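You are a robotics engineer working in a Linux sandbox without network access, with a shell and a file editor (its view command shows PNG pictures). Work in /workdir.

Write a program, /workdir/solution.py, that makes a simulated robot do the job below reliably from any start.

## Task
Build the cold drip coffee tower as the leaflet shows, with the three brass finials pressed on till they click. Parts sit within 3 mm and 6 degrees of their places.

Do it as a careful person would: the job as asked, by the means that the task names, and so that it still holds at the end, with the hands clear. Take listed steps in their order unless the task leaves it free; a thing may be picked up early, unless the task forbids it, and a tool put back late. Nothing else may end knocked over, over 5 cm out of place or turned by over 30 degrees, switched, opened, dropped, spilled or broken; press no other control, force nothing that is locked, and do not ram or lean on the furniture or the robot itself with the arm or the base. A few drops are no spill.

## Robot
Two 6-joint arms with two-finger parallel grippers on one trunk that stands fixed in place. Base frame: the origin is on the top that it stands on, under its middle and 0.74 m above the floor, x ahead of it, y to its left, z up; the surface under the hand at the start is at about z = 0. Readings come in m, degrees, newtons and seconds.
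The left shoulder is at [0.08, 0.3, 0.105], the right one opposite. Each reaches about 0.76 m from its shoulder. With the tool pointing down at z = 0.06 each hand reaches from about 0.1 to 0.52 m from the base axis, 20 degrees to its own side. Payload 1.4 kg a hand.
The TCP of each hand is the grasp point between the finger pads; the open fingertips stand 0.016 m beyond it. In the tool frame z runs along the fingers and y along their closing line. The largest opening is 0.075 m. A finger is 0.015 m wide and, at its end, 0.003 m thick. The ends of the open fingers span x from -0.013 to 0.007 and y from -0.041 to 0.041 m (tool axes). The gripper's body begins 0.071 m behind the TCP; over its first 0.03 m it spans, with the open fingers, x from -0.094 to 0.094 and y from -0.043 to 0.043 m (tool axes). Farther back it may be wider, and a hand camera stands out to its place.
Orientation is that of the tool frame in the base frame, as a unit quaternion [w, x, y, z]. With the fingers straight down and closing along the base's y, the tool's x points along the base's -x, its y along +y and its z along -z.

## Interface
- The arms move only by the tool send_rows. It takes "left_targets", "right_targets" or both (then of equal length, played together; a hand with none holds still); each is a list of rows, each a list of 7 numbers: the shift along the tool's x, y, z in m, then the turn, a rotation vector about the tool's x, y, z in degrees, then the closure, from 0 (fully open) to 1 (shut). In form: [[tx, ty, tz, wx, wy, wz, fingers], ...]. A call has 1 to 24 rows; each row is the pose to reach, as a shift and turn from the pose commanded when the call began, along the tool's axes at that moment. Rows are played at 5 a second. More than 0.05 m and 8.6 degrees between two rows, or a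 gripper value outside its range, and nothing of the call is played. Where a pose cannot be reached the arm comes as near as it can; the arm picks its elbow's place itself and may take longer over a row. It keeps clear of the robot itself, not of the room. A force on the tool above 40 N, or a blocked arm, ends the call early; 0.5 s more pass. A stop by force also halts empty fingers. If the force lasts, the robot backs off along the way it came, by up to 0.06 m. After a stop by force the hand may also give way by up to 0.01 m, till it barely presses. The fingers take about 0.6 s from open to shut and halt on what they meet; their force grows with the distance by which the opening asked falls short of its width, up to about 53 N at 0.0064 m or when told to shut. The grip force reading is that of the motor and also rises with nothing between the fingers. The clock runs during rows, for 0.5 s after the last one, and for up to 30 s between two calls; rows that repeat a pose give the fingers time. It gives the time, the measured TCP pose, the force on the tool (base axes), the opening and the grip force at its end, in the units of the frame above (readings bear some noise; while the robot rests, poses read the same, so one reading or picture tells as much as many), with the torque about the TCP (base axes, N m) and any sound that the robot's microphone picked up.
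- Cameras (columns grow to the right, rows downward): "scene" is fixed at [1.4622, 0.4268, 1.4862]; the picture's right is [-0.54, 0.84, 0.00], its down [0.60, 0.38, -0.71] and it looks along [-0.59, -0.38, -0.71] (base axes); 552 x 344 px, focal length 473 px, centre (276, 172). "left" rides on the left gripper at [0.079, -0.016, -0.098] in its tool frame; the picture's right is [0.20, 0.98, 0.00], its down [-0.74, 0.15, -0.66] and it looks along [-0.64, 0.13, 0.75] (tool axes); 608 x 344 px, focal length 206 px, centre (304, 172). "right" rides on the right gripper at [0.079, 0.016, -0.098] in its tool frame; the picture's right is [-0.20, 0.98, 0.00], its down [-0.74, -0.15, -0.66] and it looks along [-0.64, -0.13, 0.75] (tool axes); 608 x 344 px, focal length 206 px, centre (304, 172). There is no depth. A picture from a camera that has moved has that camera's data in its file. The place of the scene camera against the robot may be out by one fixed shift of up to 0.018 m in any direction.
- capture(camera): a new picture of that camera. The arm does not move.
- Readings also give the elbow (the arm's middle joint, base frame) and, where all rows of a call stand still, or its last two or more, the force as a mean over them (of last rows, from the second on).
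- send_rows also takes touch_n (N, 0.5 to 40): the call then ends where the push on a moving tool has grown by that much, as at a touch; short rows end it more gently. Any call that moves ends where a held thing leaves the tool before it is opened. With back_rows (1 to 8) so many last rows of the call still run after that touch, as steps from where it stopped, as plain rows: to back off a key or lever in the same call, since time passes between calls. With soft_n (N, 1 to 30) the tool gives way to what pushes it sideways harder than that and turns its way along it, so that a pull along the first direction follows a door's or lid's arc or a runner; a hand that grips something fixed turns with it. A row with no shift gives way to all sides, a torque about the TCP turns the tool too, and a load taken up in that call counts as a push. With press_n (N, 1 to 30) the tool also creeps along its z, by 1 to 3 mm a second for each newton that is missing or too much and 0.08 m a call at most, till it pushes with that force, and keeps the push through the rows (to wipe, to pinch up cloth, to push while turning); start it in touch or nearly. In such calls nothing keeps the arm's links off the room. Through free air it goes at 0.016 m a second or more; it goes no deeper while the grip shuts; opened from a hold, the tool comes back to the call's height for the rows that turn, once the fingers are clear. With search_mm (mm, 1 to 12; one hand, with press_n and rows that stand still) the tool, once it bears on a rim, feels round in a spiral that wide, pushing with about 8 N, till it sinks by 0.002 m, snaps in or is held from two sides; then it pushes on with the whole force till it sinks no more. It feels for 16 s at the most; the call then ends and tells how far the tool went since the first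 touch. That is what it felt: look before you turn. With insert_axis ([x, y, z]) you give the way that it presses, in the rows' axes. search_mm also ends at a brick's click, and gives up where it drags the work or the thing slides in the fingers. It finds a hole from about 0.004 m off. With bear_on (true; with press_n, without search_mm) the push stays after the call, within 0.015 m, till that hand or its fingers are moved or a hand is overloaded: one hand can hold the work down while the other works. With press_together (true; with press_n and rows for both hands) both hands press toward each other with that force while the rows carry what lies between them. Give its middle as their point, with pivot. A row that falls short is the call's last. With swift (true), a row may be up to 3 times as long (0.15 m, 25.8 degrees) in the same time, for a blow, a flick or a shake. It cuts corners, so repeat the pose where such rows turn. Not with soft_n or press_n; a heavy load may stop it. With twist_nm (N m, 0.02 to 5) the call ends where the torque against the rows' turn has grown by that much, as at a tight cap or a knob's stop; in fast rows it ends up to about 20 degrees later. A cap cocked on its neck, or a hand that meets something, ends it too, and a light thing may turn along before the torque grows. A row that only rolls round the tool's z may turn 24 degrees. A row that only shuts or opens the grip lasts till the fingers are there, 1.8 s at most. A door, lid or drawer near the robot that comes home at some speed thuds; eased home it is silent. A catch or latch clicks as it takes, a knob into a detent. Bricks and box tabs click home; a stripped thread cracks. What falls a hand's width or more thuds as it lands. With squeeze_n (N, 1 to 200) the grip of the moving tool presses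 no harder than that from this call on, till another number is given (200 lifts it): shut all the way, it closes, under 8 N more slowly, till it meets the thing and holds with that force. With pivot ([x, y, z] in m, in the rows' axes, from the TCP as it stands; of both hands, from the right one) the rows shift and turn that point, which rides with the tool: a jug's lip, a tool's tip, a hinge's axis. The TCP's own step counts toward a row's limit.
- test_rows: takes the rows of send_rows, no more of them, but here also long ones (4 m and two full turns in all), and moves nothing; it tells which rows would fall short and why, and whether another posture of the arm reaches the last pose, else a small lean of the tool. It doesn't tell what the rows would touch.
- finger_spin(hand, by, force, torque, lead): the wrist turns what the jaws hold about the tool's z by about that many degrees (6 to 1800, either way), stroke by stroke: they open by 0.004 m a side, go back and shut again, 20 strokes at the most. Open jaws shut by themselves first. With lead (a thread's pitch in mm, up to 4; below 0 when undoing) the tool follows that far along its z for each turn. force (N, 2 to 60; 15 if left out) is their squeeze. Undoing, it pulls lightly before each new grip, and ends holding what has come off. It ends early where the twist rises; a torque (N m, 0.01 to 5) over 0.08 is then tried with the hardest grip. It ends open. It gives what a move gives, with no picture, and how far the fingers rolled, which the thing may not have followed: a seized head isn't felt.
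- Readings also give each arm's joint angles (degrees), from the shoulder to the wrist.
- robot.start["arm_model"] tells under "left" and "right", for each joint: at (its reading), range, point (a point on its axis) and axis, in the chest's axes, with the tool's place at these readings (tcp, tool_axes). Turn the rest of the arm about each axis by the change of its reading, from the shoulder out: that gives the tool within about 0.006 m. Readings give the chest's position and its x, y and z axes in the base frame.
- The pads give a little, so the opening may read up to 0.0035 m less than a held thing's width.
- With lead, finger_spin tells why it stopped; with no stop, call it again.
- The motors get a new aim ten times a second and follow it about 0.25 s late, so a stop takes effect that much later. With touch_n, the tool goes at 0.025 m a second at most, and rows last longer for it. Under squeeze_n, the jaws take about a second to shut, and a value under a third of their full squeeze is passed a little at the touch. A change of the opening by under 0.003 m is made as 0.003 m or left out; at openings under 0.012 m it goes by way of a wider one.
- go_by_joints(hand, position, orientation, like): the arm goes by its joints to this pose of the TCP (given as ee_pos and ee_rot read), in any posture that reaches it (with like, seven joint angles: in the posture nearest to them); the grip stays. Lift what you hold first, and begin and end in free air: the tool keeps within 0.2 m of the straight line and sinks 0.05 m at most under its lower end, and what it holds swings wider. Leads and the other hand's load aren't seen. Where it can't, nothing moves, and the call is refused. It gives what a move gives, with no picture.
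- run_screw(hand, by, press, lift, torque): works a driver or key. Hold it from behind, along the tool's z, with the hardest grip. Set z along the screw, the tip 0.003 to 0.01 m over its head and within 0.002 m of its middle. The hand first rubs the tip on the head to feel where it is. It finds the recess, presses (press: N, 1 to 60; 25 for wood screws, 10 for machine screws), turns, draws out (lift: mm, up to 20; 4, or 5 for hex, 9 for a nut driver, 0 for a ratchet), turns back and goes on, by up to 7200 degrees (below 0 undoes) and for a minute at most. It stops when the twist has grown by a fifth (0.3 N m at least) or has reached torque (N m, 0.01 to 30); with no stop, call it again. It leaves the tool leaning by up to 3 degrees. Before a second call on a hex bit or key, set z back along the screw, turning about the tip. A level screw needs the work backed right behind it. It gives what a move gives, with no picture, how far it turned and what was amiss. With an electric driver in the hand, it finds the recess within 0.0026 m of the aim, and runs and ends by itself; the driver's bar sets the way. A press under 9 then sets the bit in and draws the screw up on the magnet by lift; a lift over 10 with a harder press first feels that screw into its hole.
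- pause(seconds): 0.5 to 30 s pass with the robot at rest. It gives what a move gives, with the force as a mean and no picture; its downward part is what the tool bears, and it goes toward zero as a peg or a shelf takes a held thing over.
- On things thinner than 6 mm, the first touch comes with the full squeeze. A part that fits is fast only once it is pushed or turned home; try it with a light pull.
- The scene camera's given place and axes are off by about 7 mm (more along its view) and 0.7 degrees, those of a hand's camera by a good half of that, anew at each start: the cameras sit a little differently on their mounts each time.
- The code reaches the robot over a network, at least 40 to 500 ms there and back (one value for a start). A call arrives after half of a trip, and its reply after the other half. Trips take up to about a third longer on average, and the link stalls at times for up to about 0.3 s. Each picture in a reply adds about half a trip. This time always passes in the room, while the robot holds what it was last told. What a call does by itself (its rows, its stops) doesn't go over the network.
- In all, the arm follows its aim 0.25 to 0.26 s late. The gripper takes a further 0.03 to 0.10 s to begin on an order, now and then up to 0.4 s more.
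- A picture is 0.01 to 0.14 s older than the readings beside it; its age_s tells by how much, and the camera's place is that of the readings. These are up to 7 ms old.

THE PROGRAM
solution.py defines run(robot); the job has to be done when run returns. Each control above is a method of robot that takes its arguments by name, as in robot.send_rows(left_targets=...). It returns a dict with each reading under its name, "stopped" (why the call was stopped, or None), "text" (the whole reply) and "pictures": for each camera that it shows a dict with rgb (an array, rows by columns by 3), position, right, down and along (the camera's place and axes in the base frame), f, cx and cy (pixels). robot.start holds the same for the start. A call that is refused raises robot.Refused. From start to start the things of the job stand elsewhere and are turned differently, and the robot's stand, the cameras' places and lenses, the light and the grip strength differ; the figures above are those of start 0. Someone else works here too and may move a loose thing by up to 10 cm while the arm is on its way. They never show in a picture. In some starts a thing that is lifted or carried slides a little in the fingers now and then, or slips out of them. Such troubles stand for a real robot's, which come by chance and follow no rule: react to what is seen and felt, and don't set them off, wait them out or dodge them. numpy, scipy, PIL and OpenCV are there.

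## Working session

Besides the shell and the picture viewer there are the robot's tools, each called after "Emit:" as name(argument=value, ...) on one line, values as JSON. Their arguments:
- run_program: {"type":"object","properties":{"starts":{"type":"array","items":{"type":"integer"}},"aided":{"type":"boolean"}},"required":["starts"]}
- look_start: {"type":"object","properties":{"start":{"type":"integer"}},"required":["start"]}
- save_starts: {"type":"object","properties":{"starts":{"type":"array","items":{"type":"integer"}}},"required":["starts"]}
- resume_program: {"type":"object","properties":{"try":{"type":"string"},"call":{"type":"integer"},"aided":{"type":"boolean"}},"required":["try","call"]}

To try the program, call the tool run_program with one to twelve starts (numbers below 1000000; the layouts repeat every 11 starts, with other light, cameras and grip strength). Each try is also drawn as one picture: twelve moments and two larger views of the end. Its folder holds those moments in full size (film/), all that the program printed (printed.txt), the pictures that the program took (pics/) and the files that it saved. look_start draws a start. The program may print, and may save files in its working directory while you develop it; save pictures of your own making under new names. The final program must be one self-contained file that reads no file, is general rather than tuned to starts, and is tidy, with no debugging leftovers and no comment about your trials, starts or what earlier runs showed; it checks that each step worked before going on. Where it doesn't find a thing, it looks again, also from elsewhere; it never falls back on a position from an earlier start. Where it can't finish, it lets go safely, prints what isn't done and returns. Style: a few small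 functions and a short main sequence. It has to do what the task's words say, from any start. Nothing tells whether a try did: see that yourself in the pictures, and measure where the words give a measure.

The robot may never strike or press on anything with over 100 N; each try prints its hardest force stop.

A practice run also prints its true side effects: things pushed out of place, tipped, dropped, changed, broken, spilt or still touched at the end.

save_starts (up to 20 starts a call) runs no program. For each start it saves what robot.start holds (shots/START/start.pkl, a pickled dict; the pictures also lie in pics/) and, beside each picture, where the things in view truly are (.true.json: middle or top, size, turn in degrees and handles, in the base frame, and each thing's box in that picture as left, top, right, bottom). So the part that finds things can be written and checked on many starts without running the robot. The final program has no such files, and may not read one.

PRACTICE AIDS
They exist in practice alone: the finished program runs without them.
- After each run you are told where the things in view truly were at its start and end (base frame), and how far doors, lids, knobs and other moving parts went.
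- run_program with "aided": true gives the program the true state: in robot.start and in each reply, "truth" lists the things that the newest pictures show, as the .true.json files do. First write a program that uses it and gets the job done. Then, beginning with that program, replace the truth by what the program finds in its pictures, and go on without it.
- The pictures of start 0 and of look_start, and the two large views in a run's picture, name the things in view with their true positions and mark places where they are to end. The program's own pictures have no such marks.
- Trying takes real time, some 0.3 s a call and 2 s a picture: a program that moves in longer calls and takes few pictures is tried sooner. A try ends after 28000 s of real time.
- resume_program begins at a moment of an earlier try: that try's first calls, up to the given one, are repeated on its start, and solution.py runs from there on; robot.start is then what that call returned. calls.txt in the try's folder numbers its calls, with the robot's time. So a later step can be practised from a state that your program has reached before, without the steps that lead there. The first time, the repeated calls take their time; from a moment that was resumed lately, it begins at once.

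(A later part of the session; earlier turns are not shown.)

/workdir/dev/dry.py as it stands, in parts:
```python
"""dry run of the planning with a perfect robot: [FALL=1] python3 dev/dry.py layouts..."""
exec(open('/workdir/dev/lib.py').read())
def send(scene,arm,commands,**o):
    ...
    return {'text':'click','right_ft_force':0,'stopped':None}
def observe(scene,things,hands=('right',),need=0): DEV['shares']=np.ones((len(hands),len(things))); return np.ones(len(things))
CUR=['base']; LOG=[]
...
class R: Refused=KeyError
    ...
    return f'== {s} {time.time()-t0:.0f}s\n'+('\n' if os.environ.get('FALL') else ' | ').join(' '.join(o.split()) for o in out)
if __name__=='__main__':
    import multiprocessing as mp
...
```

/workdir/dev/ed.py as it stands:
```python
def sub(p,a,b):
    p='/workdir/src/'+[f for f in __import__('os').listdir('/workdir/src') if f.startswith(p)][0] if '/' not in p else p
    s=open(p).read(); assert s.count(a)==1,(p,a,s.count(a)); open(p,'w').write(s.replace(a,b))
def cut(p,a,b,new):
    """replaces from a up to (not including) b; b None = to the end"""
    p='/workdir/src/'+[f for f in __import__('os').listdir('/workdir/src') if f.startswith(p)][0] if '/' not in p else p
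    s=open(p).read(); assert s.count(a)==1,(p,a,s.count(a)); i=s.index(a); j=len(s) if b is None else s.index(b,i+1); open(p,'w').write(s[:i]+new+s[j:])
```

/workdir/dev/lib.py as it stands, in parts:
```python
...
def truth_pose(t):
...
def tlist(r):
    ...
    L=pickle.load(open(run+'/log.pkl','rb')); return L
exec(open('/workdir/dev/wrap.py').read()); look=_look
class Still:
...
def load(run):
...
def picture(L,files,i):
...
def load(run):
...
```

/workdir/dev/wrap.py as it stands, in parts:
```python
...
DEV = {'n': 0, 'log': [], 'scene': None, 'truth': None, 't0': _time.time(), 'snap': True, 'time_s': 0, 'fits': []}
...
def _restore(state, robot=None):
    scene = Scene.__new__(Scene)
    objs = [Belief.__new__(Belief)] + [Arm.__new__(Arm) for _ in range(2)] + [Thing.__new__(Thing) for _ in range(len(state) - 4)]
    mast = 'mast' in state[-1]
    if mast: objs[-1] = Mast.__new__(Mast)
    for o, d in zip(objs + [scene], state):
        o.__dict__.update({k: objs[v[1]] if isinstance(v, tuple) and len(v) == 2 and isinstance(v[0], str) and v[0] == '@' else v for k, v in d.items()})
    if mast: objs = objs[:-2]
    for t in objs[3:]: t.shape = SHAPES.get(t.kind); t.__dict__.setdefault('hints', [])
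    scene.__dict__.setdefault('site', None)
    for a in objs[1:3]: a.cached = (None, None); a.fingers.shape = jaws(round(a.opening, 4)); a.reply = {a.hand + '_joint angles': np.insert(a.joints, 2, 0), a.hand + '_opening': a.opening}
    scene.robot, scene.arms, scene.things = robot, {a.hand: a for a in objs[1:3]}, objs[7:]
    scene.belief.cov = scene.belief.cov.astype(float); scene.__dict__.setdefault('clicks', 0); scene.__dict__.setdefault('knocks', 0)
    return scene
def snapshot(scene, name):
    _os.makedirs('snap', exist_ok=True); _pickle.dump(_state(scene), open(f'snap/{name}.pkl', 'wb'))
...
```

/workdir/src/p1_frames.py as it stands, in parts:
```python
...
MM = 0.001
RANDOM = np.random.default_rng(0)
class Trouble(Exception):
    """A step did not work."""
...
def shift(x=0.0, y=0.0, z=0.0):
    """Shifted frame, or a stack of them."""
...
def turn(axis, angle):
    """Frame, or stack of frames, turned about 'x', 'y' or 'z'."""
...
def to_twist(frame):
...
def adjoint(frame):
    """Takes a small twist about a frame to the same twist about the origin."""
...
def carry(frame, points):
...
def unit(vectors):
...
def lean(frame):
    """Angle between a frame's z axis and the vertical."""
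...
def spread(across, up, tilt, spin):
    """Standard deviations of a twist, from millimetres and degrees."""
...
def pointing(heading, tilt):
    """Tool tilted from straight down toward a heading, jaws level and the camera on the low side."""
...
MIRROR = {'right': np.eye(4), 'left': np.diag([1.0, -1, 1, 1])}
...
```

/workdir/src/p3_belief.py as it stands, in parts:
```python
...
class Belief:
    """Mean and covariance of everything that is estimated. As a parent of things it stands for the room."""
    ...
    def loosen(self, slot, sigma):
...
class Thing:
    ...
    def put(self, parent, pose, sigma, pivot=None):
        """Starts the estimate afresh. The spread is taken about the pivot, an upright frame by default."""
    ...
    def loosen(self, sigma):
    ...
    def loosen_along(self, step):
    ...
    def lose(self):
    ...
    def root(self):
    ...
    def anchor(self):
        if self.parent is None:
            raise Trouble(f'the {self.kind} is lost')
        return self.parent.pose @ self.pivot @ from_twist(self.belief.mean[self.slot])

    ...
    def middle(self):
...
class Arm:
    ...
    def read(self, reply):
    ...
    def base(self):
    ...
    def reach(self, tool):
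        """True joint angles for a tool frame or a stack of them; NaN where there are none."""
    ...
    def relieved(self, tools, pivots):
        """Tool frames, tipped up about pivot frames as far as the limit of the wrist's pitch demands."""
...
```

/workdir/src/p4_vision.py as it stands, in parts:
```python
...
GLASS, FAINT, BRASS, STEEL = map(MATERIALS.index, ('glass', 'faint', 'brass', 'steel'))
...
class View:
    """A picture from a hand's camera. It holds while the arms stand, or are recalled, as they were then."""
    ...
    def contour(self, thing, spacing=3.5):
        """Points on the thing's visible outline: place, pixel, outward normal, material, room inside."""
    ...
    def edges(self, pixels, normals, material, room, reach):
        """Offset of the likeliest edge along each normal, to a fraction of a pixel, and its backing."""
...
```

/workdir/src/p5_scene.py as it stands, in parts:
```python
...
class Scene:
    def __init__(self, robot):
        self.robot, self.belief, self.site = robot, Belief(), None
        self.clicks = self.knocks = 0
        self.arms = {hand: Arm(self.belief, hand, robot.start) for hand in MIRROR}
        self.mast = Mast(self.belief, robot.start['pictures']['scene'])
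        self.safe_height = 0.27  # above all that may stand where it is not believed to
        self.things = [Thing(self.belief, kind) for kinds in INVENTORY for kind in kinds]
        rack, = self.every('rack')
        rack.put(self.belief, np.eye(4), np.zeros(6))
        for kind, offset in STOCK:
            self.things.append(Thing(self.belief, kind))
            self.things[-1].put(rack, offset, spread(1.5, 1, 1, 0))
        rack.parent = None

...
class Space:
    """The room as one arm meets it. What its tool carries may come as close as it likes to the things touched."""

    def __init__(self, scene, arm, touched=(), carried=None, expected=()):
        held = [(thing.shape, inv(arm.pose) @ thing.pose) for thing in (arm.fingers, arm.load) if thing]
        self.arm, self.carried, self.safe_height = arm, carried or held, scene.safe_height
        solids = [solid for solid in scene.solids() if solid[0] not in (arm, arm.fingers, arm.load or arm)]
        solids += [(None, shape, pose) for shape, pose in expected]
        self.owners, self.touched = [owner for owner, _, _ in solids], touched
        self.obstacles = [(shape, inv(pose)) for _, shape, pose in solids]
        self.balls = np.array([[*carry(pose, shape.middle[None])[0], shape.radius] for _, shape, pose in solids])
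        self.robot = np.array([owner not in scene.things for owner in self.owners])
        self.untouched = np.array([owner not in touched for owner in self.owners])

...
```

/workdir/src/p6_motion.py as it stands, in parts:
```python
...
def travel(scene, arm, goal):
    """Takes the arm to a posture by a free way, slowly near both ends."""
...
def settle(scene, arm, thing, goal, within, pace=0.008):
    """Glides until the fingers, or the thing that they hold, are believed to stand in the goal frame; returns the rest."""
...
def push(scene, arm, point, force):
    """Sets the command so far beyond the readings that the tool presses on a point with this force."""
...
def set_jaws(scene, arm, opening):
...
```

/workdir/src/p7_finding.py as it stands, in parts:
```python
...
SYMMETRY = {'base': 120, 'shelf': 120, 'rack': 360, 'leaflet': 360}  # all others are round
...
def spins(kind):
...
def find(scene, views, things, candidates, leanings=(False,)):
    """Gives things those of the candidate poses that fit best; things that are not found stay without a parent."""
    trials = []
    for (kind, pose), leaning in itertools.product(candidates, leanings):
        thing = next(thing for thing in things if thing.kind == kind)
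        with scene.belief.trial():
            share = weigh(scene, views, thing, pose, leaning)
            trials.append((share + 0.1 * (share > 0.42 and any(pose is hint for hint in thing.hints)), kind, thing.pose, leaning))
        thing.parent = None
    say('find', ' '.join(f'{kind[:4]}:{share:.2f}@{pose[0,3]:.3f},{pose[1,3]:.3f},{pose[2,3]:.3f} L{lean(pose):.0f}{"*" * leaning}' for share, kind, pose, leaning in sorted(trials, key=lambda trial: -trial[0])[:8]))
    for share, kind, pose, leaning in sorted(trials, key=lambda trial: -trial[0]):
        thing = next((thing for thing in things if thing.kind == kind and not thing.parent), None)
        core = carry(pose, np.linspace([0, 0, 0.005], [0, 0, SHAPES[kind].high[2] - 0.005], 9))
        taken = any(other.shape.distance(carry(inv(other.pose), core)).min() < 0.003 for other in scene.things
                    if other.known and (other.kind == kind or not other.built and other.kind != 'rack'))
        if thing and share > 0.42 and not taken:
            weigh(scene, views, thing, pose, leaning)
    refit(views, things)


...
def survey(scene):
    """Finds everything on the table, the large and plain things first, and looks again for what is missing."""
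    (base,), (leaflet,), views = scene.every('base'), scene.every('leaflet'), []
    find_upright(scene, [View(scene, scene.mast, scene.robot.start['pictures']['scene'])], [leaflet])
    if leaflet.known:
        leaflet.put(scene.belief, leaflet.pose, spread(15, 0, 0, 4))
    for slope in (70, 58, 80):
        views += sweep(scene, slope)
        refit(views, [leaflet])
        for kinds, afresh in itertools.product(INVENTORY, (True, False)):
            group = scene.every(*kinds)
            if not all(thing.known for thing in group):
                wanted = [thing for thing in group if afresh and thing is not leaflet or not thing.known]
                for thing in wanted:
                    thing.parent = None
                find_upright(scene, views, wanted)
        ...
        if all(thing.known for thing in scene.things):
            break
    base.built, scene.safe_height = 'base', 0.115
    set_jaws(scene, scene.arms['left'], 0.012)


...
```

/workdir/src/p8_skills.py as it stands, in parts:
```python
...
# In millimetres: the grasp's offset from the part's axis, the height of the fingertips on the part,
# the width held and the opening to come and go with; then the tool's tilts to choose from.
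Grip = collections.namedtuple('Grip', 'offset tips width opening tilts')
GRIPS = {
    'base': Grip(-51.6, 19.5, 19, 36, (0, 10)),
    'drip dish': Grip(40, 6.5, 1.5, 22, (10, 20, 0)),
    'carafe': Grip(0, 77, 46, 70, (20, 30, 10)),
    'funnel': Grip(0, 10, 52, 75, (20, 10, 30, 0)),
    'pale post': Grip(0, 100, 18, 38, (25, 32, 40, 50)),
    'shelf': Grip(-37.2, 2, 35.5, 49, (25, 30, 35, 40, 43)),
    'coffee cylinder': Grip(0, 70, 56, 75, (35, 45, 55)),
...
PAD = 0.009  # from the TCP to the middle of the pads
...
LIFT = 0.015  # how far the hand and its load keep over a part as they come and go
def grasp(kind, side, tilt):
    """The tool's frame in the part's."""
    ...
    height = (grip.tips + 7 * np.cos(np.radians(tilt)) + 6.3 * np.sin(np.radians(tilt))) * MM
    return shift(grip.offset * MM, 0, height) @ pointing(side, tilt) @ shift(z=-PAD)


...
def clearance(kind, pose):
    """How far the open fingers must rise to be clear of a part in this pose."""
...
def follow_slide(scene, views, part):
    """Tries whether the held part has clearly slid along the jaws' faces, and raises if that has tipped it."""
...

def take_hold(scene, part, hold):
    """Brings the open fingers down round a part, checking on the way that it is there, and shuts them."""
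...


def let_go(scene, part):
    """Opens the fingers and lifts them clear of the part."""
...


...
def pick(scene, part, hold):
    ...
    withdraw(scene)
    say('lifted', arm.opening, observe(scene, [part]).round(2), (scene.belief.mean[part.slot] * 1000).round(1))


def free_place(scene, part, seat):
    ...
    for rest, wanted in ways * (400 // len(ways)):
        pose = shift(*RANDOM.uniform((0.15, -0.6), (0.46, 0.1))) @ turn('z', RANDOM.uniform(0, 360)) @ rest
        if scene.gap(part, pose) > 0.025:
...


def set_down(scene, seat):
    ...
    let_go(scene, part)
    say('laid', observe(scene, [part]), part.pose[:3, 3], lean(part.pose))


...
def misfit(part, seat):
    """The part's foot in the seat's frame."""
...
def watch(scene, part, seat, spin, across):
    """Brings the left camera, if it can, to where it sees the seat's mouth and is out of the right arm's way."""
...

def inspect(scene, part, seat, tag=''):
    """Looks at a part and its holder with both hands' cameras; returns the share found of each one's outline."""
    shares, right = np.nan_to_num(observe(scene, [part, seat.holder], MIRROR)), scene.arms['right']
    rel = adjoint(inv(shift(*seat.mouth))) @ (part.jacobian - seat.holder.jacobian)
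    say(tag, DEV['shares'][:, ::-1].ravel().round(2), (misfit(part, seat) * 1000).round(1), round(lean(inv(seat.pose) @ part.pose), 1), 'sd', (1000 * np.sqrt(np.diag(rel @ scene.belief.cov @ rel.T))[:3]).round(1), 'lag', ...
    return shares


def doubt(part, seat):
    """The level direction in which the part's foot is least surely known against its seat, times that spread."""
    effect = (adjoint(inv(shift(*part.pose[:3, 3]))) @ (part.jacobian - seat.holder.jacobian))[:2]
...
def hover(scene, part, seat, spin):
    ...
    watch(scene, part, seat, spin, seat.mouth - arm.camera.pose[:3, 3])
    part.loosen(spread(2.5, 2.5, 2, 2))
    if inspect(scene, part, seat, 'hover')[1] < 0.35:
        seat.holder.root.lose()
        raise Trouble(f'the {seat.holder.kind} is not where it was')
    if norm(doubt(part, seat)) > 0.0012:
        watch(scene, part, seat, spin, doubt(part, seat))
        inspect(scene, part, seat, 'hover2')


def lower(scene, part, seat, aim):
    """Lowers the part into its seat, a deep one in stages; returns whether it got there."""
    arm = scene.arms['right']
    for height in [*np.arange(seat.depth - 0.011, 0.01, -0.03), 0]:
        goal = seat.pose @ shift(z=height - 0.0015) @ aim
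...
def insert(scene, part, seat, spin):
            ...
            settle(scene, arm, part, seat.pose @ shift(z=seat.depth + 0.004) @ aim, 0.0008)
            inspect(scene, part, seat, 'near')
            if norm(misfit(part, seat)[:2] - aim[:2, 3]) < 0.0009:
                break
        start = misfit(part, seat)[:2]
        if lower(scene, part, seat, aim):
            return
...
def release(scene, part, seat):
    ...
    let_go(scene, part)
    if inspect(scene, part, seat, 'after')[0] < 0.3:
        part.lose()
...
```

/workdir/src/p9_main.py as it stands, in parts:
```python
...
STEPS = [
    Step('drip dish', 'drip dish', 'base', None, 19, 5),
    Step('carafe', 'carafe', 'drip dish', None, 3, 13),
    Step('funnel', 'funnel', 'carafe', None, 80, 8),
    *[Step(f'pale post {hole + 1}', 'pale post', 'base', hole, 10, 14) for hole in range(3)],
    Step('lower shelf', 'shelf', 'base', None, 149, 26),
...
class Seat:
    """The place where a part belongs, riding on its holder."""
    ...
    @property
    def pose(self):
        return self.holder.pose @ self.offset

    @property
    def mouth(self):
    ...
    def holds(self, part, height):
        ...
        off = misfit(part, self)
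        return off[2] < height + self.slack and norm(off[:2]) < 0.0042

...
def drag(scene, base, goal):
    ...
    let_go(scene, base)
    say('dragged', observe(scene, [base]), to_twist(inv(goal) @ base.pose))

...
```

Emit:
run_program(starts=[31,27,29], aided=true)

```text
start 31: the program ran to its end; ended at 526 s after 314 calls; force stops 0; side effects: none; picture: runs/027_start31/film.png
truly, at the start (base frame, m): tower base middle [0.232, -0.283, 0.012], turned 93.0 degrees; drip dish middle [0.286, -0.115, 0.008], turned 79.0 degrees; small carafe middle [0.176, -0.121, 0.044], turned 112.0 degrees; white funnel middle [-0.048, -0.234, 0.012], turned 69.0 degrees; pale post middle [0.249, -0.635, 0.091], turned 100.0 degrees; dark post middle [0.257, -0.684, 0.091], turned 100.0 degrees; pale post middle [0.2, -0.643, 0.091], turned 100.0 degrees; dark post middle [0.208, -0.693, 0.091], turned 100.0 degrees; pale post middle [0.15, -0.652, 0.091], turned 100.0 degrees; dark post middle [0.159, -0.701, 0.091], turned 100.0 degrees; tower shelf middle [0.284, -0.476, 0.006], turned 93.0 degrees; tower shelf middle [0.074, -0.477, 0.006], turned 86.0 degrees; coffee cylinder middle [0.313, 0.005, 0.048], turned 85.0 degrees; steel filter middle [0.198, 0.001, 0.031], turned 101.0 degrees; water globe middle [0.316, 0.106, 0.049], turned 82.0 degrees; globe lid middle [0.077, 0.082, 0.009], turned 75.0 degrees
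truly, at the end (base frame, m): tower base middle [0.232, -0.283, 0.012], turned 93.0 degrees; drip dish middle [0.286, -0.115, 0.008], turned 79.0 degrees; small carafe middle [0.176, -0.121, 0.044], turned 112.0 degrees; white funnel middle [-0.048, -0.234, 0.012], turned 69.0 degrees; pale post middle [0.249, -0.635, 0.091], turned 100.0 degrees; dark post middle [0.257, -0.684, 0.091], turned 100.0 degrees; pale post middle [0.2, -0.643, 0.091], turned 100.0 degrees; dark post middle [0.208, -0.693, 0.091], turned 100.0 degrees; pale post middle [0.15, -0.652, 0.091], turned 100.0 degrees; dark post middle [0.159, -0.701, 0.091], turned 100.0 degrees; tower shelf middle [0.263, -0.493, 0.006], turned 89.0 degrees; tower shelf middle [0.074, -0.477, 0.006], turned 86.0 degrees; coffee cylinder middle [0.313, 0.005, 0.048], turned 85.0 degrees; steel filter middle [0.198, 0.001, 0.031], turned 101.0 degrees; red spreader middle [0.106, -0.008, 0.01], turned 100.0 degrees; water globe middle [0.316, 0.106, 0.049], turned 82.0 degrees
The tower is built.
cpu 42 real 233

start 27: the program ran to its end; ended at 453 s after 318 calls; force stops 0; side effects: none; picture: runs/027_start27/film.png
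truly, at the start (base frame, m): tower base middle [0.231, -0.28, 0.012], turned 100.0 degrees; drip dish middle [0.335, -0.112, 0.008], turned 84.0 degrees; pale post middle [0.164, -0.597, 0.091], turned 92.0 degrees; dark post middle [0.166, -0.647, 0.091], turned 92.0 degrees; pale post middle [0.114, -0.599, 0.091], turned 92.0 degrees; dark post middle [0.116, -0.649, 0.091], turned 92.0 degrees; pale post middle [0.064, -0.6, 0.091], turned 92.0 degrees; dark post middle [0.066, -0.65, 0.091], turned 92.0 degrees; tower shelf middle [0.299, -0.496, 0.006], turned 87.0 degrees; tower shelf middle [0.108, -0.475, 0.006], turned 90.0 degrees; coffee cylinder middle [0.314, -0.013, 0.048], turned 93.0 degrees; steel filter middle [0.21, 0.017, 0.031], turned 78.0 degrees; red spreader middle [0.1, -0.004, 0.01], turned 118.0 degrees; water globe middle [0.325, 0.098, 0.049], turned 62.0 degrees; globe lid middle [0.105, 0.079, 0.009], turned 90.0 degrees; drip needle middle [0.018, -0.653, 0.065], turned 92.0 degrees
truly, at the end (base frame, m): tower base middle [0.231, -0.28, 0.012], turned 100.0 degrees; drip dish middle [0.335, -0.112, 0.008], turned 84.0 degrees; small carafe middle [0.196, -0.09, 0.044], turned 98.0 degrees; white funnel middle [0.003, -0.172, 0.012], turned 61.0 degrees; pale post middle [0.164, -0.597, 0.091], turned 92.0 degrees; dark post middle [0.166, -0.647, 0.091], turned 92.0 degrees; pale post middle [0.114, -0.599, 0.091], turned 92.0 degrees; dark post middle [0.116, -0.649, 0.091], turned 92.0 degrees; pale post middle [0.064, -0.6, 0.091], turned 92.0 degrees; dark post middle [0.066, -0.65, 0.091], turned 92.0 degrees; tower shelf middle [0.286, -0.512, 0.006], turned 91.0 degrees; tower shelf middle [0.108, -0.475, 0.006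], turned 90.0 degrees; coffee cylinder middle [0.314, -0.013, 0.048], turned 93.0 degrees; steel filter middle [0.21, 0.017, 0.031], turned 78.0 degrees; red spreader middle [0.1, -0.004, 0.01], turned 118.0 degrees; water globe middle [0.325, 0.098, 0.049], turned 62.0 degrees
The tower is built.
cpu 45 real 218

start 29: the program ran to its end; ended at 428 s after 330 calls; force stops 0; side effects: none; picture: runs/027_start29/film.png
truly, at the start (base frame, m): tower base middle [0.26, -0.216, 0.012], turned 96.0 degrees; drip dish middle [0.404, -0.051, 0.008], turned 74.0 degrees; small carafe middle [0.438, -0.177, 0.044], turned 86.0 degrees; white funnel middle [0.19, -0.057, 0.012], turned 87.0 degrees; pale post middle [0.305, -0.578, 0.091], turned 120.0 degrees; dark post middle [0.33, -0.621, 0.091], turned 120.0 degrees; pale post middle [0.262, -0.603, 0.091], turned 120.0 degrees; dark post middle [0.287, -0.646, 0.091], turned 120.0 degrees; pale post middle [0.219, -0.628, 0.091], turned 120.0 degrees; dark post middle [0.244, -0.671, 0.091], turned 120.0 degrees; tower shelf middle [0.447, -0.346, 0.006], turned 83.0 degrees; tower shelf middle [0.226, -0.43, 0.006], turned 97.0 degrees; coffee cylinder middle [0.488, 0.07, 0.048], turned 94.0 degrees; steel filter middle [0.371, 0.051, 0.031], turned 117.0 degrees; red spreader middle [0.27, 0.026, 0.01], turned 60.0 degrees; water globe middle [0.47, 0.159, 0.049], turned 88.0 degrees
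truly, at the end (base frame, m): tower base middle [0.26, -0.216, 0.012], turned 96.0 degrees; drip dish middle [0.404, -0.051, 0.008], turned 74.0 degrees; small carafe middle [0.438, -0.177, 0.044], turned 86.0 degrees; white funnel middle [0.19, -0.057, 0.012], turned 87.0 degrees; pale post middle [0.305, -0.578, 0.091], turned 120.0 degrees; dark post middle [0.33, -0.621, 0.091], turned 120.0 degrees; pale post middle [0.262, -0.603, 0.091], turned 120.0 degrees; dark post middle [0.287, -0.646, 0.091], turned 120.0 degrees; pale post middle [0.219, -0.628, 0.091], turned 120.0 degrees; dark post middle [0.244, -0.671, 0.091], turned 120.0 degrees; tower shelf middle [0.444, -0.361, 0.006], turned 95.0 degrees; tower shelf middle [0.226, -0.43, 0.006], turned 97.0 degrees; coffee cylinder middle [0.488, 0.07, 0.048], turned 94.0 degrees; steel filter middle [0.371, 0.051, 0.031], turned 117.0 degrees; red spreader middle [0.27, 0.026, 0.01], turned 60.0 degrees; water globe middle [0.47, 0.159, 0.049], turned 88.0 degrees
The tower is built.
cpu 38 real 204
```

```bash
cd /workdir; for r in runs/027*; do grep "RESULT\|TROUBLE" $r/say.txt | cut -d' ' -f5- | sort -s -k1,1n -k2,2n | awk '{printf "%s/%s: %s>%s t%s g%s\n",$1,$2,$3,$4,$5,$6}' > /tmp/$(basename $r).txt; done; paste /tmp/027_start*.txt | expand -t 36; python3 - <<'E'
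import pickle
L=pickle.load(open('runs/025_start29/log.pkl','rb'))
for i in range(267,272): print(i,L[i][0],[round(x,4) for x in L[i][1]['right_targets'][-1]],len(L[i][1]['right_targets']),L[i][2]['right_ee_pos'],L[i][2]['right_ft_force'],L[i][2]['right_opening'],L[i][2]['right_joint angles'])
E
```

```text
25/-3.5: 35.0>35.0 t0 g50.6         25/-3.5: 35.4>35.3 t0 g60.3         25/-3.5: 35.2>35.2 t0 g57.7
25/-3.5: 35.6>35.5 t0 g51.0         25/-3.5: 35.1>35.1 t0 g59.7         25/-3.5: 35.2>35.2 t0 g57.2
25/-2.2: 35.2>35.2 t0 g51.4         25/-2.2: 35.0>35.0 t0 g60.0         25/-2.2: 35.2>35.2 t1 g58.0
25/-2.2: 35.0>35.0 t0 g51.0         25/-2.2: 35.1>35.0 t0 g59.9         25/-2.2: 35.2>35.2 t0 g57.5
25/-1: 35.2>35.2 t0 g50.4           25/-1: 35.1>35.1 t0 g60.1           25/-1: 35.2>35.2 t0 g57.7
25/-1: 35.0>35.0 t1 g50.7           25/-1: 35.1>35.0 t1 g59.5           25/-1: 35.2>34.8 t4 g58.0
35/-3.5: 35.6>35.5 t1 g50.2         35/-3.5: 35.5>35.4 t0 g59.7         35/-3.5: 35.6>35.2 t1 g57.6
35/-3.5: 35.4>35.3 t0 g50.9         35/-3.5: 35.6>35.6 t0 g60.0         35/-3.5: 35.2>35.2 t0 g57.7
35/-2.2: 35.3>35.3 t0 g50.7         35/-2.2: 35.3>35.3 t0 g60.1         35/-2.2: 35.2>35.2 t0 g58.2
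35/-2.2: 35.3>35.3 t0 g50.7         35/-2.2: 35.3>35.3 t0 g59.6         35/-2.2: 35.2>35.2 t0 g58.1
35/-1: 35.3>35.3 t0 g51.0           35/-1: 35.4>35.4 t0 g59.0           35/-1: 35.2>35.2 t0 g57.6
35/-1: 35.3>35.3 t0 g50.8           35/-1: 35.8>35.7 t0 g59.2           35/-1: 35.2>35.2 t1 g58.1
43/-3.5: 36.2>35.8 t4 g47.7         43/-3.5: 36.2>36.1 t1 g59.6         43/-3.5: 33.6>33.6 t2 g56.6
43/-3.5: 36.0>35.6 t3 g51.3         43/-3.5: 35.8>35.8 t1 g59.9         43/-3.5: 36.0>35.6 t2 g56.5
43/-2.2: 36.0>35.8 t2 g50.4         43/-2.2: 35.9>35.8 t1 g59.7         43/-2.2: 35.6>35.6 t2 g58.8
43/-2.2: 36.0>35.8 t2 g49.3         43/-2.2: 36.2>36.0 t3 g58.2         43/-2.2: 35.6>35.6 t0 g58.1
43/-1: 36.0>35.8 t1 g49.4           43/-1: 35.8>35.8 t1 g59.8           43/-1: 36.0>35.6 t2 g57.8
43/-1: 35.8>35.8 t0 g50.6           43/-1: 36.5>36.4 t1 g59.9           43/-1: 36.0>35.2 t17 g57.8
267 send_rows [0.004, 0.0014, 0.0096, -0.1577, -0.0882, -0.2077, 0.3467] 2 [0.2249, -0.4684, 0.0216] [0.0, -0.2, 5.3] 0.0485 [-49.3, -17.5, 0.0, 144.5, 28.5, 78.8, -23.6]
268 send_rows [0.0013, 0.0013, 0.001, -0.1097, 0.1607, -0.1827, 0.3467] 1 [0.2253, -0.4679, 0.0214] [-0.3, 1.0, 4.1] 0.0485 [-48.9, -17.8, 0.0, 144.8, 28.3, 79.0, -23.6]
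269 send_rows [0.0012, -0.0002, 0.0007, -0.2773, 0.1884, 0.3894, 0.3467] 1 [0.2246, -0.4687, 0.0215] [-1.8, 2.7, 4.5] 0.0485 [-49.4, -17.8, 0.0, 144.8, 28.3, 78.8, -23.6]
270 send_rows [0.0, 0.0, -0.0, -0.0, -0.0, -0.0, 1.0] 2 [0.2254, -0.469, 0.0217] [-0.6, -2.9, -0.4] 0.0452 [-49.0, -17.6, 0.0, 144.6, 28.2, 79.2, -23.6]
271 send_rows [0.0, -0.0, 0.0, 0.0, 0.0, -0.0, 0.184] 2 [0.2253, -0.4691, 0.0218] [-0.4, -0.3, -0.6] 0.0612 [-49.0, -17.6, 0.0, 144.6, 28.2, 79.2, -23.5]
```

```bash
cd /workdir; awk '/STEP finial 3/{p=1} /STEP globe/{p=0} /STEP needle/{p=1} p' runs/025_start33/say.txt | grep -v "press \|TEXT" | cut -c1-150 | sed 's/ lag.*//' | awk 'NR<=48 || /TROUBLE|after|choose/'
```

```text
[713 1034s 924r] STEP finial 3
[714 1039s 926r] choose finial [ 2.      0.7834 -5.6022] [ 0.243  -0.69    0.0211] 1
[717 1047s 930r] pick [1.   0.87] [  0.4   5.8  43.9   1.8 -40.5 -12.5]
[720 1049s 931r] pick [1.   0.91] [ 2.  -1.5 20.3 -4.3 -6.6 -2.5]
[723 1052s 932r] closed 0.0201 [-1.2 -0.3 -3.  -1.3 -0.6  0.5]
[725 1054s 934r] lifted 0.0201 [0.68] [-1.6 -0.1 -0.3 17.3  2.4  0.2]
[725 1054s 944r] free place 51 2.5
[734 1075s 956r] laid [0.9643] [ 0.4445 -0.5798  0.    ] 0.0
[734 1075s 956r] TROUBLE finial 3 the finial needs another hold 
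[737 1079s 957r] choose finial [48.      1.1545  0.7859] [ 0.4445 -0.5798  0.    ] 0
[740 1084s 963r] pick [1.] [ 1.2 -1.4 40.5 -6.8  8.9  2.2]
[742 1086s 964r] pick [0.95] [  0.6   1.2  19.2   4.3   1.7 -13.3]
[746 1090s 966r] closed 0.0203 [ 0.4 -0.  -1.2 -3.4 -2.7 -2.1]
[748 1091s 967r] lifted 0.0203 [0.84] [ 0.1 -0.1  0.3  3.3 -0.1 -3.7]
[753 1105s 977r] hover [0.81 0.77 0.88 0.8 ] [-1.1 -1.3 26.1] 0.5 sd [0.7 0.6 0.2]
[758 1109s 980r] near [0.9  0.75 0.91 0.54] [ 0.3 -0.1 12.7] 1.3 sd [0.4 0.3 0.1]
[761 1112s 983r] down [0.9  0.81 0.93 0.73] [ 0.5 -0.2  1.6] 0.6 sd [0.3 0.3 0.2]
[765 1116s 987r] after [0.87 0.85 0.9  0.74] [ 0.5 -0.1  1.6] 0.5 sd [0.2 0.2 0.2]
[765 1116s 987r] pressing [60.     21.8094  0.2475]
[768 1121s 990r] pick [0.96  nan] [ 2.5  0.3 42.   4.6  9.2  3.6]
[770 1123s 991r] pick [0.56  nan] [  2.4   1.2  18.1 -19.4  11.9  25.6]
[772 1125s 993r] closed 0.0202 [-0.2 -0.1  0.  -7.5 -8.5 -6.2]
[874 1262s 1099r] STEP needle
[876 1270s 1102r] choose needle [85.      1.1714  0.6136] [ 0.2032 -0.6408  0.0038] 2
[880 1278s 1105r] pick [0.74  nan] [-1.   1.5 34.9 -5.9 19.8  3.2]
[882 1280s 1106r] pick [0.79  nan] [ 1.5  0.3 13.6  7.1  8.8 -5.7]
[885 1283s 1107r] closed 0.0187 [ 0.6 -0.4  0.6  2.  -3.2  1.4]
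[887 1286s 1109r] lifted 0.0187 [0.71] [ 0.4  0.2  0.9  0.1 -7.1 -0.9]
[892 1300s 1119r] hover [ nan 0.65 0.75 0.19] [ -4.6 -10.9 118. ] 0.1 sd [4.3 4.  1.4]
[896 1310s 1126r] hover2 [ nan 0.69 0.93 0.2 ] [ -5.5 -11.5 117.8] 0.2 sd [3.8 3.6 1.2]
[900 1314s 1129r] near [ nan 0.69 0.91 0.26] [ -0.7  -1.4 107.2] 0.3 sd [3.4 3.5 1.1]
[903 1316s 1132r] near [ nan 0.68 0.93 0.26] [  1.   -0.3 107.6] 0.4 sd [3.2 3.3 1. ]
[906 1318s 1134r] near [ nan 0.66 0.93 0.25] [  0.5  -1.1 107.5] 0.4 sd [3.  3.1 0.9]
[909 1321s 1139r] down [ nan 0.74 0.93 0.7 ] [  0.9  11.4 102.1] 2.0 sd [0.5 1.9 0.3]
[919 1336s 1151r] near [ nan 0.53 0.92 0.85] [  4.8   0.9 106.6] 0.5 sd [1.  1.3 0.6]
[922 1338s 1154r] slide? [0.68 0.65 0.66 0.62 0.68 0.7  0.61 0.62] -0.1
[922 1338s 1154r] near [ nan 0.59 0.9  0.83] [  0.3  -2.8 108.2] 0.8 sd [1.5 1.8 0.5]
[925 1341s 1156r] near [ nan 0.81 0.9  0.85] [  2.4  -1.7 107.5] 0.6 sd [1.3 1.6 0.6]
[928 1343s 1162r] down [ nan 0.77 0.98 0.81] [ 0.5 -1.4 94. ] 0.7 sd [1.3 1.6 0.5]
[931 1347s 1170r] down [0.83 0.76 0.94 0.28] [-1.  -4.6 64.4] 0.9 sd [2.  1.5 0.6]
[938 1353s 1180r] near [ nan 0.7  0.77 0.81] [  3.3   4.  106.6] 0.3 sd [1.3 1.6 0.5]
[943 1356s 1183r] near [ nan 0.66 0.82 0.79] [  2.5   0.7 107.4] 0.3 sd [1.2 1.5 0.5]
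[946 1359s 1188r] down [ nan 0.65 0.94 0.87] [ 3.5 -3.4 92.9] 0.1 sd [1.3 1.6 0.4]
[954 1366s 1198r] near [ nan 0.79 0.89 0.88] [ -1.4   2.3 107.7] 0.5 sd [1.2 1.5 0.5]
[959 1369s 1201r] near [ nan 0.69 0.89 0.75] [  2.    3.8 107.4] 0.3 sd [1.2 1.5 0.5]
[964 1372s 1205r] near [ nan 0.65 0.89 0.83] [  2.3   5.4 107.6] 0.2 sd [1.1 1.4 0.4]
[967 1375s 1209r] down [ nan 0.69 0.89 0.84] [  0.6   5.1 103.8] 4.3 sd [1.2 1.5 0.4]
[975 1382s 1218r] near [ nan 0.6  0.9  0.85] [  0.8   2.2 107.8] 0.2 sd [1.1 1.4 0.5]
[1132 1526s 1410r] TROUBLE needle the needle does not go in 
[1136 1537s 1413r] choose needle [90.      1.1497  0.6286] [ 0.3068 -0.4073  0.0024] 86
[1180 1592s 1462r] after [0.77 0.87 0.92 0.98] [ 0.4 -0.5  0.4] 0.6 sd [0.5 0.5 0.3]
```

```bash
cd /workdir; export OMP_NUM_THREADS=1 OPENBLAS_NUM_THREADS=1; rm -rf /tmp/src_bak6; cp -r src /tmp/src_bak6; cat > /tmp/e3.py <<'E'
exec(open('/workdir/dev/ed.py').read())
sub('p3','''        if self.parent is None:
            raise Trouble(f'the {self.kind} is lost')
''','')
sub('p3','''    def pose(self):
        return self.anchor @ self.rest
''','''    def pose(self):
        """Where it is or, while it is lost, where it was last."""
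        return self.anchor @ self.rest if self.parent else self.hints[0]
''')
sub('p5','''        self.arm, self.carried, self.safe_height = arm, carried or held, scene.safe_height
        solids = [solid for solid in scene.solids() if solid[0] not in (arm, arm.fingers, arm.load or arm)]
        solids += [(None, shape, pose) for shape, pose in expected]
''','''        astray = [thing for thing in scene.things if not thing.known and thing.parent and thing.root.hints]
        self.arm, self.carried, self.safe_height = arm, carried or held, 0.2 if astray else scene.safe_height
        solids = [solid for solid in scene.solids() if solid[0] not in (arm, arm.fingers, arm.load or arm)]
        solids += [(thing, thing.shape, thing.pose) for thing in astray] + [(None, shape, pose) for shape, pose in expected]
''')
sub('p5','''    """The room as one arm meets it. What its tool carries may come as close as it likes to the things touched."""
''','''    """The room as one arm meets it. What its tool carries may come as close as it likes to the things touched.

    What rides on a lost thing is avoided where it was last.
    """
''')
sub('p5','''        self.robot, self.belief, self.site = robot, Belief(), None
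''','''        self.robot, self.belief, self.site = robot, Belief(), None
        self.ground = []  # places that are known to be on the table
''')
sub('p7','''    base.built, scene.safe_height = 'base', 0.115
''','''    base.built, scene.safe_height = 'base', 0.115
    scene.ground = [thing.pose[:2, 3] for thing in scene.things if thing.known and thing.root is thing is not leaflet]
''')
sub('p7',"if other.known and (other.kind == kind or not other.built and other.kind != 'rack'))",
 "if other.known and (kind in (other.kind, 'shelf') or not other.built and other.kind != 'rack'))")
sub('p8','''# the width held and the opening to come and go with; then the tool's tilts to choose from.
Grip = collections.namedtuple('Grip', 'offset tips width opening tilts')''','''# the width held and the opening to come and go with; then the tool's tilts to choose from, and how far
# the pads keep back so that a finger in a round hole bears on both its edges.
Grip = collections.namedtuple('Grip', 'offset tips width opening tilts back', defaults=[0])''')
sub('p8',"(25, 30, 35, 40, 43)),","(25, 30, 35, 40, 43), 2.2),")
sub('p8',"    return shift(grip.offset * MM, 0, height) @ pointing(side, tilt) @ shift(z=-PAD)","    return shift(grip.offset * MM, -np.sign(side) * grip.back * MM, height) @ pointing(side, tilt) @ shift(z=-PAD)")
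cut('p8','def observe(','def let_go','''def observe(scene, thing, hands=('right',), need=0.45, part=None):
    """Takes pictures and fits a thing, then the part in or just out of the hand, then whatever else is near.

    The plainest piece of what the thing is built into goes first, so that the rest is sought close by. The right
    camera judges the part's distance poorly, so that is left to the left one as far as it looks from the side.
    Returns the best share found of the outline of each thing in sight.
    """
    right, views, shares = scene.arms['right'], [look(scene, scene.arms[hand]) for hand in hands], {}
    near = [other for other in scene.things
            if other.known and other is not part and norm(other.pose[:3, 3] - thing.pose[:3, 3]) < 0.22]
    pile, leaders = [other for other in near if other.root is thing.root], {}

    def fit(view, other, need):
        share = view.fit(other, need)
        if share >= shares.get(other, 0):
            shares[other] = share
        DEV.setdefault('shares', {})[view.arm.hand, other] = share  # DEV

    for view in views:
        view.fit(view.arm.fingers)
        leaders[view] = max(pile, key=lambda other: (view.contour(other)[3] != GLASS).sum())
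        for other in dict.fromkeys([leaders[view], thing]):
            fit(view, other, need if other in (thing, thing.root) else 0.55)
        if view.arm is not right:
            view.fit(right.fingers, need=0.6)
    if right.load and len(views) > 1:
        follow_slide(scene, views, right.load)
    for view in views:
        if part:
            own, other = (unit(part.middle - arm.camera.pose[:3, 3]) for arm in (right, view.arm))
            part.loosen_along(0.002 * own * (1 - (own @ other) ** 2) * (len(view.contour(part)[0]) >= 5))
            fit(view, part, need)
        for other in near:
            if other not in (leaders[view], thing):
                fit(view, other, 0.65)
    return shares


def confirm(thing, shares, need):
    """Raises unless a thing was seen well enough; it is lost along with its root if nothing of that pile was."""
    pile = [share for other, share in shares.items() if other.root is thing.root]
    if max(pile, default=1) < max(need, 0.4) and shares.get(thing, 0) < need:
        thing.root.lose()
    if not thing.known or shares.get(thing, 1) < need:
        raise Trouble(f'the {thing.kind} is not where it was')


def take_hold(scene, part, hold):
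    """Brings the open fingers down round a part, checking on the way that it is there, and shuts them."""
    arm, grip, top = scene.arms['right'], GRIPS[part.kind], clearance(part.kind, part.pose)
    above = shift(z=top + LIFT) @ part.pose @ hold
    set_jaws(scene, arm, grip.opening * MM)
    travel(scene, arm, arm.reach(arm.relieved(above, above)))
    part.root.loosen(spread(5, 0, 0, 2.5) if part.root.kind == 'rack' else spread(2, 0, 0, 1))
    sure = 0.4 if part.hints or part.root.hints or part.kind == 'needle' else 0.52
    for heights, need in (((top + LIFT, top / 2 + 0.003), sure), ((top / 2, 0), 0.25)):
        part.loosen(spread(1.5 if part.root is part else 0.7, 0, 0, 0))
        shares = observe(scene, part, need=max(need, 0.4))
        say('pick', np.round([shares.get(part.root, np.nan), shares.get(part, np.nan)], 2), (to_twist(inv(part.pose) @ arm.pose @ inv(hold)) * 1000).round(1))
        if shares.get(part, 1) < need or part.root.kind == 'rack' and shares.get(part.root, 1) < 0.35:
            (part if part.built or shares.get(part.root, 0) > 0.5 else part.root).lose()
            raise Trouble(f'the {part.kind} is not where it was')
        for height, within in zip(heights, (0.005, 0.0012 + heights[1] / 4)):
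            rest = settle(scene, arm, arm.fingers, shift(z=height) @ part.pose @ hold, within)
            if rest > within + 0.006:
                raise Trouble(f'the hand does not get to the {part.kind}')
    if rest > within:
        push(scene, arm, part.middle, np.zeros(3))
    set_jaws(scene, arm, 0)
    say('closed', arm.opening, (to_twist(inv(part.pose) @ arm.pose @ inv(hold)) * 1000).round(1))
    if abs(arm.opening - grip.width * MM) > min(0.005, grip.width * MM * 0.3 + 0.0025) or arm.opening < 0.0008:
        let_go(scene, part)
        part.lose()
        raise Trouble(f'the fingers have missed the {part.kind}')


''')
cut('p8','def confirm','def take_hold','')
sub('p8',"    say('lifted', arm.opening, observe(scene, [part]).round(2), (scene.belief.mean[part.slot] * 1000).round(1))","""    shares = observe(scene, part)
    say('lifted', arm.opening, round(shares.get(part, -1), 2), (scene.belief.mean[part.slot] * 1000).round(1))""")
sub('p8',"""    observe(scene, [part])
    settle""","""    observe(scene, part)
    settle""")
sub('p8',"    say('laid', observe(scene, [part]), part.pose[:3, 3], lean(part.pose))","""    shares = observe(scene, part)
    say('laid', shares.get(part), part.pose[:3, 3], lean(part.pose))""")
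sub('p9',"    say('dragged', observe(scene, [base]), to_twist(inv(goal) @ base.pose))","""    shares = observe(scene, base)
    say('dragged', shares.get(base), to_twist(inv(goal) @ base.pose))""")
sub('p8',"""        pose = shift(*RANDOM.uniform((0.15, -0.6), (0.46, 0.1))) @ turn""","""        pose = shift(*RANDOM.dirichlet([0.5] * 3) @ RANDOM.choice(scene.ground, 3)) @ turn""")
cut('p8','def inspect(','def doubt','''def inspect(scene, part, seat, tag=''):
    """Looks at a part and its holder with both hands' cameras."""
    DEV['shares'] = {}  # DEV
    shares, right = observe(scene, seat.holder, MIRROR, part=part), scene.arms['right']
    rel = adjoint(inv(shift(*seat.mouth))) @ (part.jacobian - seat.holder.jacobian)
    say(tag, np.round([DEV['shares'].get((h, t), np.nan) for h in MIRROR for t in (seat.holder, part)], 2), (misfit(part, seat) * 1000).round(1), round(lean(inv(seat.pose) @ part.pose), 1), 'sd', (1000 * np.sqrt(np.diag(rel @ scene.belief.cov @ rel.T))[:3]).round(1), 'lag', (right.command - right.joints).round(1))
    return shares


''')
cut('p8',"    part.loosen(spread(2.5, 2.5, 2, 2))",'def lower','''    part.loosen(spread(2.5, 2.5, 2, 2))
    tower = [thing for thing in scene.things if thing.built and thing.known]
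    for thing in tower:
        thing.loosen(spread(0.3, 0.1, 0.1, 0.2))
    shares = inspect(scene, part, seat, 'hover')
    if shares.get(seat.holder, 0) < 0.35:
        seat.holder.loosen(spread(2, 1, 1, 1))
        if max([shares[thing] for thing in tower if thing in shares], default=1) < 0.45:
            seat.holder.root.lose()
        raise Trouble(f'the {seat.holder.kind} is not where it was')


''')
sub('p8','''            inspect(scene, part, seat, 'near')
''','''            inspect(scene, part, seat, 'near')
            if norm(doubt(part, seat)) > 0.0011:
                watch(scene, part, seat, spin, doubt(part, seat))
                inspect(scene, part, seat, 'near2')
''')
sub('p8',"if inspect(scene, part, seat, 'after')[0] < 0.3:","if inspect(scene, part, seat, 'after').get(part, 0) < 0.3:")
sub('p9',"norm(off[:2]) < 0.0042","norm(off[:2]) < 0.0036 + 2 * norm(doubt(part, self))")
sub('dev/wrap.py',"    scene.__dict__.setdefault('site', None)\n","    scene.__dict__.setdefault('site', None)\n")
sub('dev/wrap.py',"    return scene\ndef snapshot","    scene.__dict__.setdefault('ground', [t.pose[:2, 3] for t in scene.things if t.known and t.root is t and t.kind != 'leaflet'])\n    return scene\ndef snapshot")
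sub('dev/dry.py',"def observe(scene,things,hands=('right',),need=0): DEV['shares']=np.ones((len(hands),len(things))); return np.ones(len(things))","def observe(scene,thing,hands=('right',),need=0,part=None): return {t:1 for t in scene.things}")
E
python3 /tmp/e3.py; python3 - <<'E'
exec(open('/workdir/dev/lib.py').read())
print(grasp('shelf',90,43)[:3,3],grasp('shelf',90,43)[:3,2],grasp('shelf',-90,43)[:3,3]); GRIPS['shelf']=GRIPS['shelf']._replace(back=0); print((turn('z',90)@shift(x=-2.2*MM)@turn('z',-90)@grasp('shelf',90,43))[:3,3])
E
cat > dev/rep.py <<'E'
"""replays the looks from 'lifted' to the first 'down' with the present code: python3 dev/rep.py runs,.. kinds,.. [patch files]"""
exec(open('/workdir/dev/lib.py').read())
import re
SAID=[]
def say(*a): SAID.append(a)
def case(a):
    run,name,c0,tags,patch=a
    if patch: exec(open(patch).read(),globals())
    L,files=load(run); step=[s for s in STEPS if s.name==name][0]
    sc=_restore(pickle.load(open(f'{run}/snap/{c0:03d}_right.pkl','rb'))); R=sc.arms['right']; part=R.load
    part.put(R.fingers,part.pose,spread(1.5,1.5,1.5,1.5),R.pose@shift(z=PAD))
    holder=[t for t in sc.things if t.built==step.on][0]; seat=Seat(holder,step); at=[c0-1]
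    def look(scene,arm):
        while True:
            at[0]+=1; n,kw,r=L[at[0]]
            if n=='capture': assert kw['camera']==arm.hand; return View(scene,arm,picture(L,files,at[0]))
            for e in sc.arms.values(): e.read(r)
    globals()['look']=look
    def advance():
        j0={h:a.joints for h,a in sc.arms.items()}
        while L[at[0]+1][0]!='capture':
            at[0]+=1
            for e in sc.arms.values(): e.read(L[at[0]][2])
        for h,a in sc.arms.items():
            if abs(a.joints-j0[h]).max()>20: sc.belief.loosen(a.errors,0.1*np.r_[a.FIXED,a.PLAY]); sc.belief.loosen(a.stand,spread(1,0.6,0.06,0.03))
    observe(sc,part); shs=[]; SAID.clear()
    for c,tag in tags:
        advance()
        if tag=='hover':
            part.loosen(spread(2.5,2.5,2,2))
            for t in sc.things:
                if t.built: t.loosen(spread(0.3,0.1,0.1,0.2))
        try: inspect(sc,part,seat,tag)
        except Trouble as t: return 'slid',np.zeros(3),run[5:],c,np.ones(4)
    tr=[truth_pose(t) for i in (c-1,c) for t in tlist(L[i][2])]
    def near(t):
        c=[P for k,P in tr if k==t.kind and norm(P[:3,3]-t.pose[:3,3])<0.025]
        return c[0] if c else None
    P,H=near(part),near(holder); sh=np.fmin.reduce([s[1] for s in SAID if s[0]!='slide?'])
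    if P is None or H is None: return part.kind,np.full(3,np.nan),run[5:],c,sh
    if holder.kind in SYMMETRY: H=min(H@spins(holder.kind),key=lambda h:norm(h[:3,:3]-holder.pose[:3,:3]))
    true=(P[:3,3]-(H@seat.offset)[:3,3])*1000
    mid=carry(part.pose,np.array([[0,0,part.shape.middle[2]]]))[0]-[0,0,part.shape.middle[2]] if part.kind!='shelf' else part.pose[:3,3]
    h=np.degrees(np.arctan2(R.pose[1,2],R.pose[0,2]))
    return part.kind,turn('z',-h)[:3,:3]@((mid-seat.pose[:3,3])*1000-true),run[5:],c,sh
if __name__=='__main__':
  import multiprocessing as mp,warnings; warnings.simplefilter('ignore')
  for patch in sys.argv[3:] or ['']:
    cases=[]
    for run in sorted(r for a in sys.argv[1].split(',') for r in glob.glob('runs/'+a+'*')):
        if not os.path.exists(run+'/log.pkl') or run.endswith('022_start27'): continue
        for blk in open(run+'/say.txt').read().split('STEP ')[1:]:
            name=blk.split('\n')[0]
            if not any(k in name for k in sys.argv[2].split(',')): continue
            blk=blk.split('TROUBLE')[0]
            seq=[(int(c),t) for c,t in re.findall(r'\[(\d+) \d+s \d+r\] (lifted|hover2|hover|near2|near|down) ',blk)]; t=[s[1] for s in seq]+['down']
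            if 'hover' in t and t.count('lifted')==1: cases.append((run,name,seq[0][0],seq[1:t.index('down')],patch if patch!='-' else ''))
    out=collections.defaultdict(list); t0=time.time()
    with mp.Pool(2) as p:
        for r in p.imap(case,cases):
            out[r[0]].append(r[1:])
            if np.nanmin(r[4][1:])<0.42 or r[0]=='slid': print('  low',r[0],r[2],r[3],r[4],r[1].round(1))
    print('==',patch,round(time.time()-t0),'s')
    for k,v in out.items():
        E=np.array([x[0] for x in v]); E=E[np.isfinite(E[:,0])]; h=norm(E[:,:2],axis=1); print(f'{k:16s}',len(E),len(v),'share',np.nanmean([x[3] for x in v],0).round(2),*(['mean',E.mean(0).round(1),'sd',E.std(0).round(1),'level rms %.2f max %.1f'%(np.sqrt((h**2).mean()),h.max())] if len(E) else []))
E
time python3 dev/rep.py 025 ""
```

```text
[-0.0372 -0.0083  0.018 ] [ 0.      0.682  -0.7314] [-0.0372  0.0083  0.018 ]
[-0.0372 -0.0083  0.018 ]
  low spreader 025_start25 408 [0.72 0.84 0.54 0.4 ] [-0.6  0.5  1.2]
  low globe 025_start25 710 [0.22 0.48 0.64 0.35] [-2.   1.2  2.9]
  low drip dish 025_start27 76 [0.07 0.85 0.29 0.76] [nan nan nan]
  low dark post 025_start27 417 [ nan 0.41 0.75 0.88] [-0.  -1.2 -2.7]
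  low globe 025_start29 710 [0.22 0.59 0.64 0.34] [-2.6 -0.3  0.4]
  low finial 025_start32 597 [0.76 0.63 0.87 0.4 ] [nan nan nan]
  low globe 025_start32 651 [0.21 0.53 0.6  0.4 ] [-1.6  0.8  2.1]
  low shelf 025_start33 319 [0.5  0.4  0.37 0.71] [-1.  -0.6 -1.5]
  low finial 025_start33 619 [0.69 0.67 0.85 0.4 ] [nan nan nan]
  low finial 025_start33 674 [0.8  0.75 0.91 0.31] [nan nan nan]
  low globe 025_start33 814 [0.28 0.48 0.64 0.34] [-0.3  0.8 -0.9]
==  239 s
carafe           8 8 share [0.6  0.68 0.59 0.59] mean [0.  0.1 0.1] sd [0.4 0.4 0.5] level rms 0.59 max 0.8
funnel           8 8 share [0.71 0.7  0.65 0.77] mean [ 0.5 -0.3  1.1] sd [0.4 0.4 0.6] level rms 0.82 max 1.2
pale post        24 24 share [0.78 0.58 0.82 0.77] mean [ 0.2  1.  -1. ] sd [0.8 0.7 1.7] level rms 1.49 max 2.7
shelf            13 13 share [0.89 0.72 0.74 0.7 ] mean [ 0.4 -0.  -0. ] sd [0.7 0.7 1.2] level rms 1.10 max 2.3
coffee cylinder  8 8 share [0.57 0.68 0.7  0.65] mean [-0.1  0.1  0.3] sd [0.5 0.6 0.4] level rms 0.76 max 1.4
filter           8 8 share [0.76 0.72 0.76 0.62] mean [-0.2  0.2  0.8] sd [1.  0.6 0.5] level rms 1.22 max 2.9
spreader         8 8 share [0.65 0.73 0.66 0.54] mean [0.3 0.1 0.5] sd [0.7 0.6 1.2] level rms 0.93 max 1.8
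dark post        23 23 share [0.75 0.64 0.77 0.82] mean [ 0.2 -0.1  0. ] sd [0.7 0.8 0.7] level rms 1.08 max 2.2
finial           0 20 share [0.8  0.68 0.84 0.65]
globe            7 7 share [0.24 0.54 0.63 0.42] mean [-0.7  0.8  1.1] sd [1.4 0.9 1.4] level rms 1.95 max 2.6
lid              2 7 share [0.73 0.67 0.5  0.64] mean [-0.3  0.1  0.8] sd [0.3 0.6 0.6] level rms 0.78 max 1.0
needle           1 7 share [ nan 0.67 0.82 0.61] mean [ 1.2  1.5 -2.5] sd [0. 0. 0.] level rms 1.88 max 1.9
drip dish        5 6 share [0.68 0.82 0.63 0.76] mean [-0.5  0.1  1. ] sd [0.6 0.5 0.5] level rms 0.98 max 1.5
real	3m59.235s
user	7m38.691s
sys	0m8.328s
```

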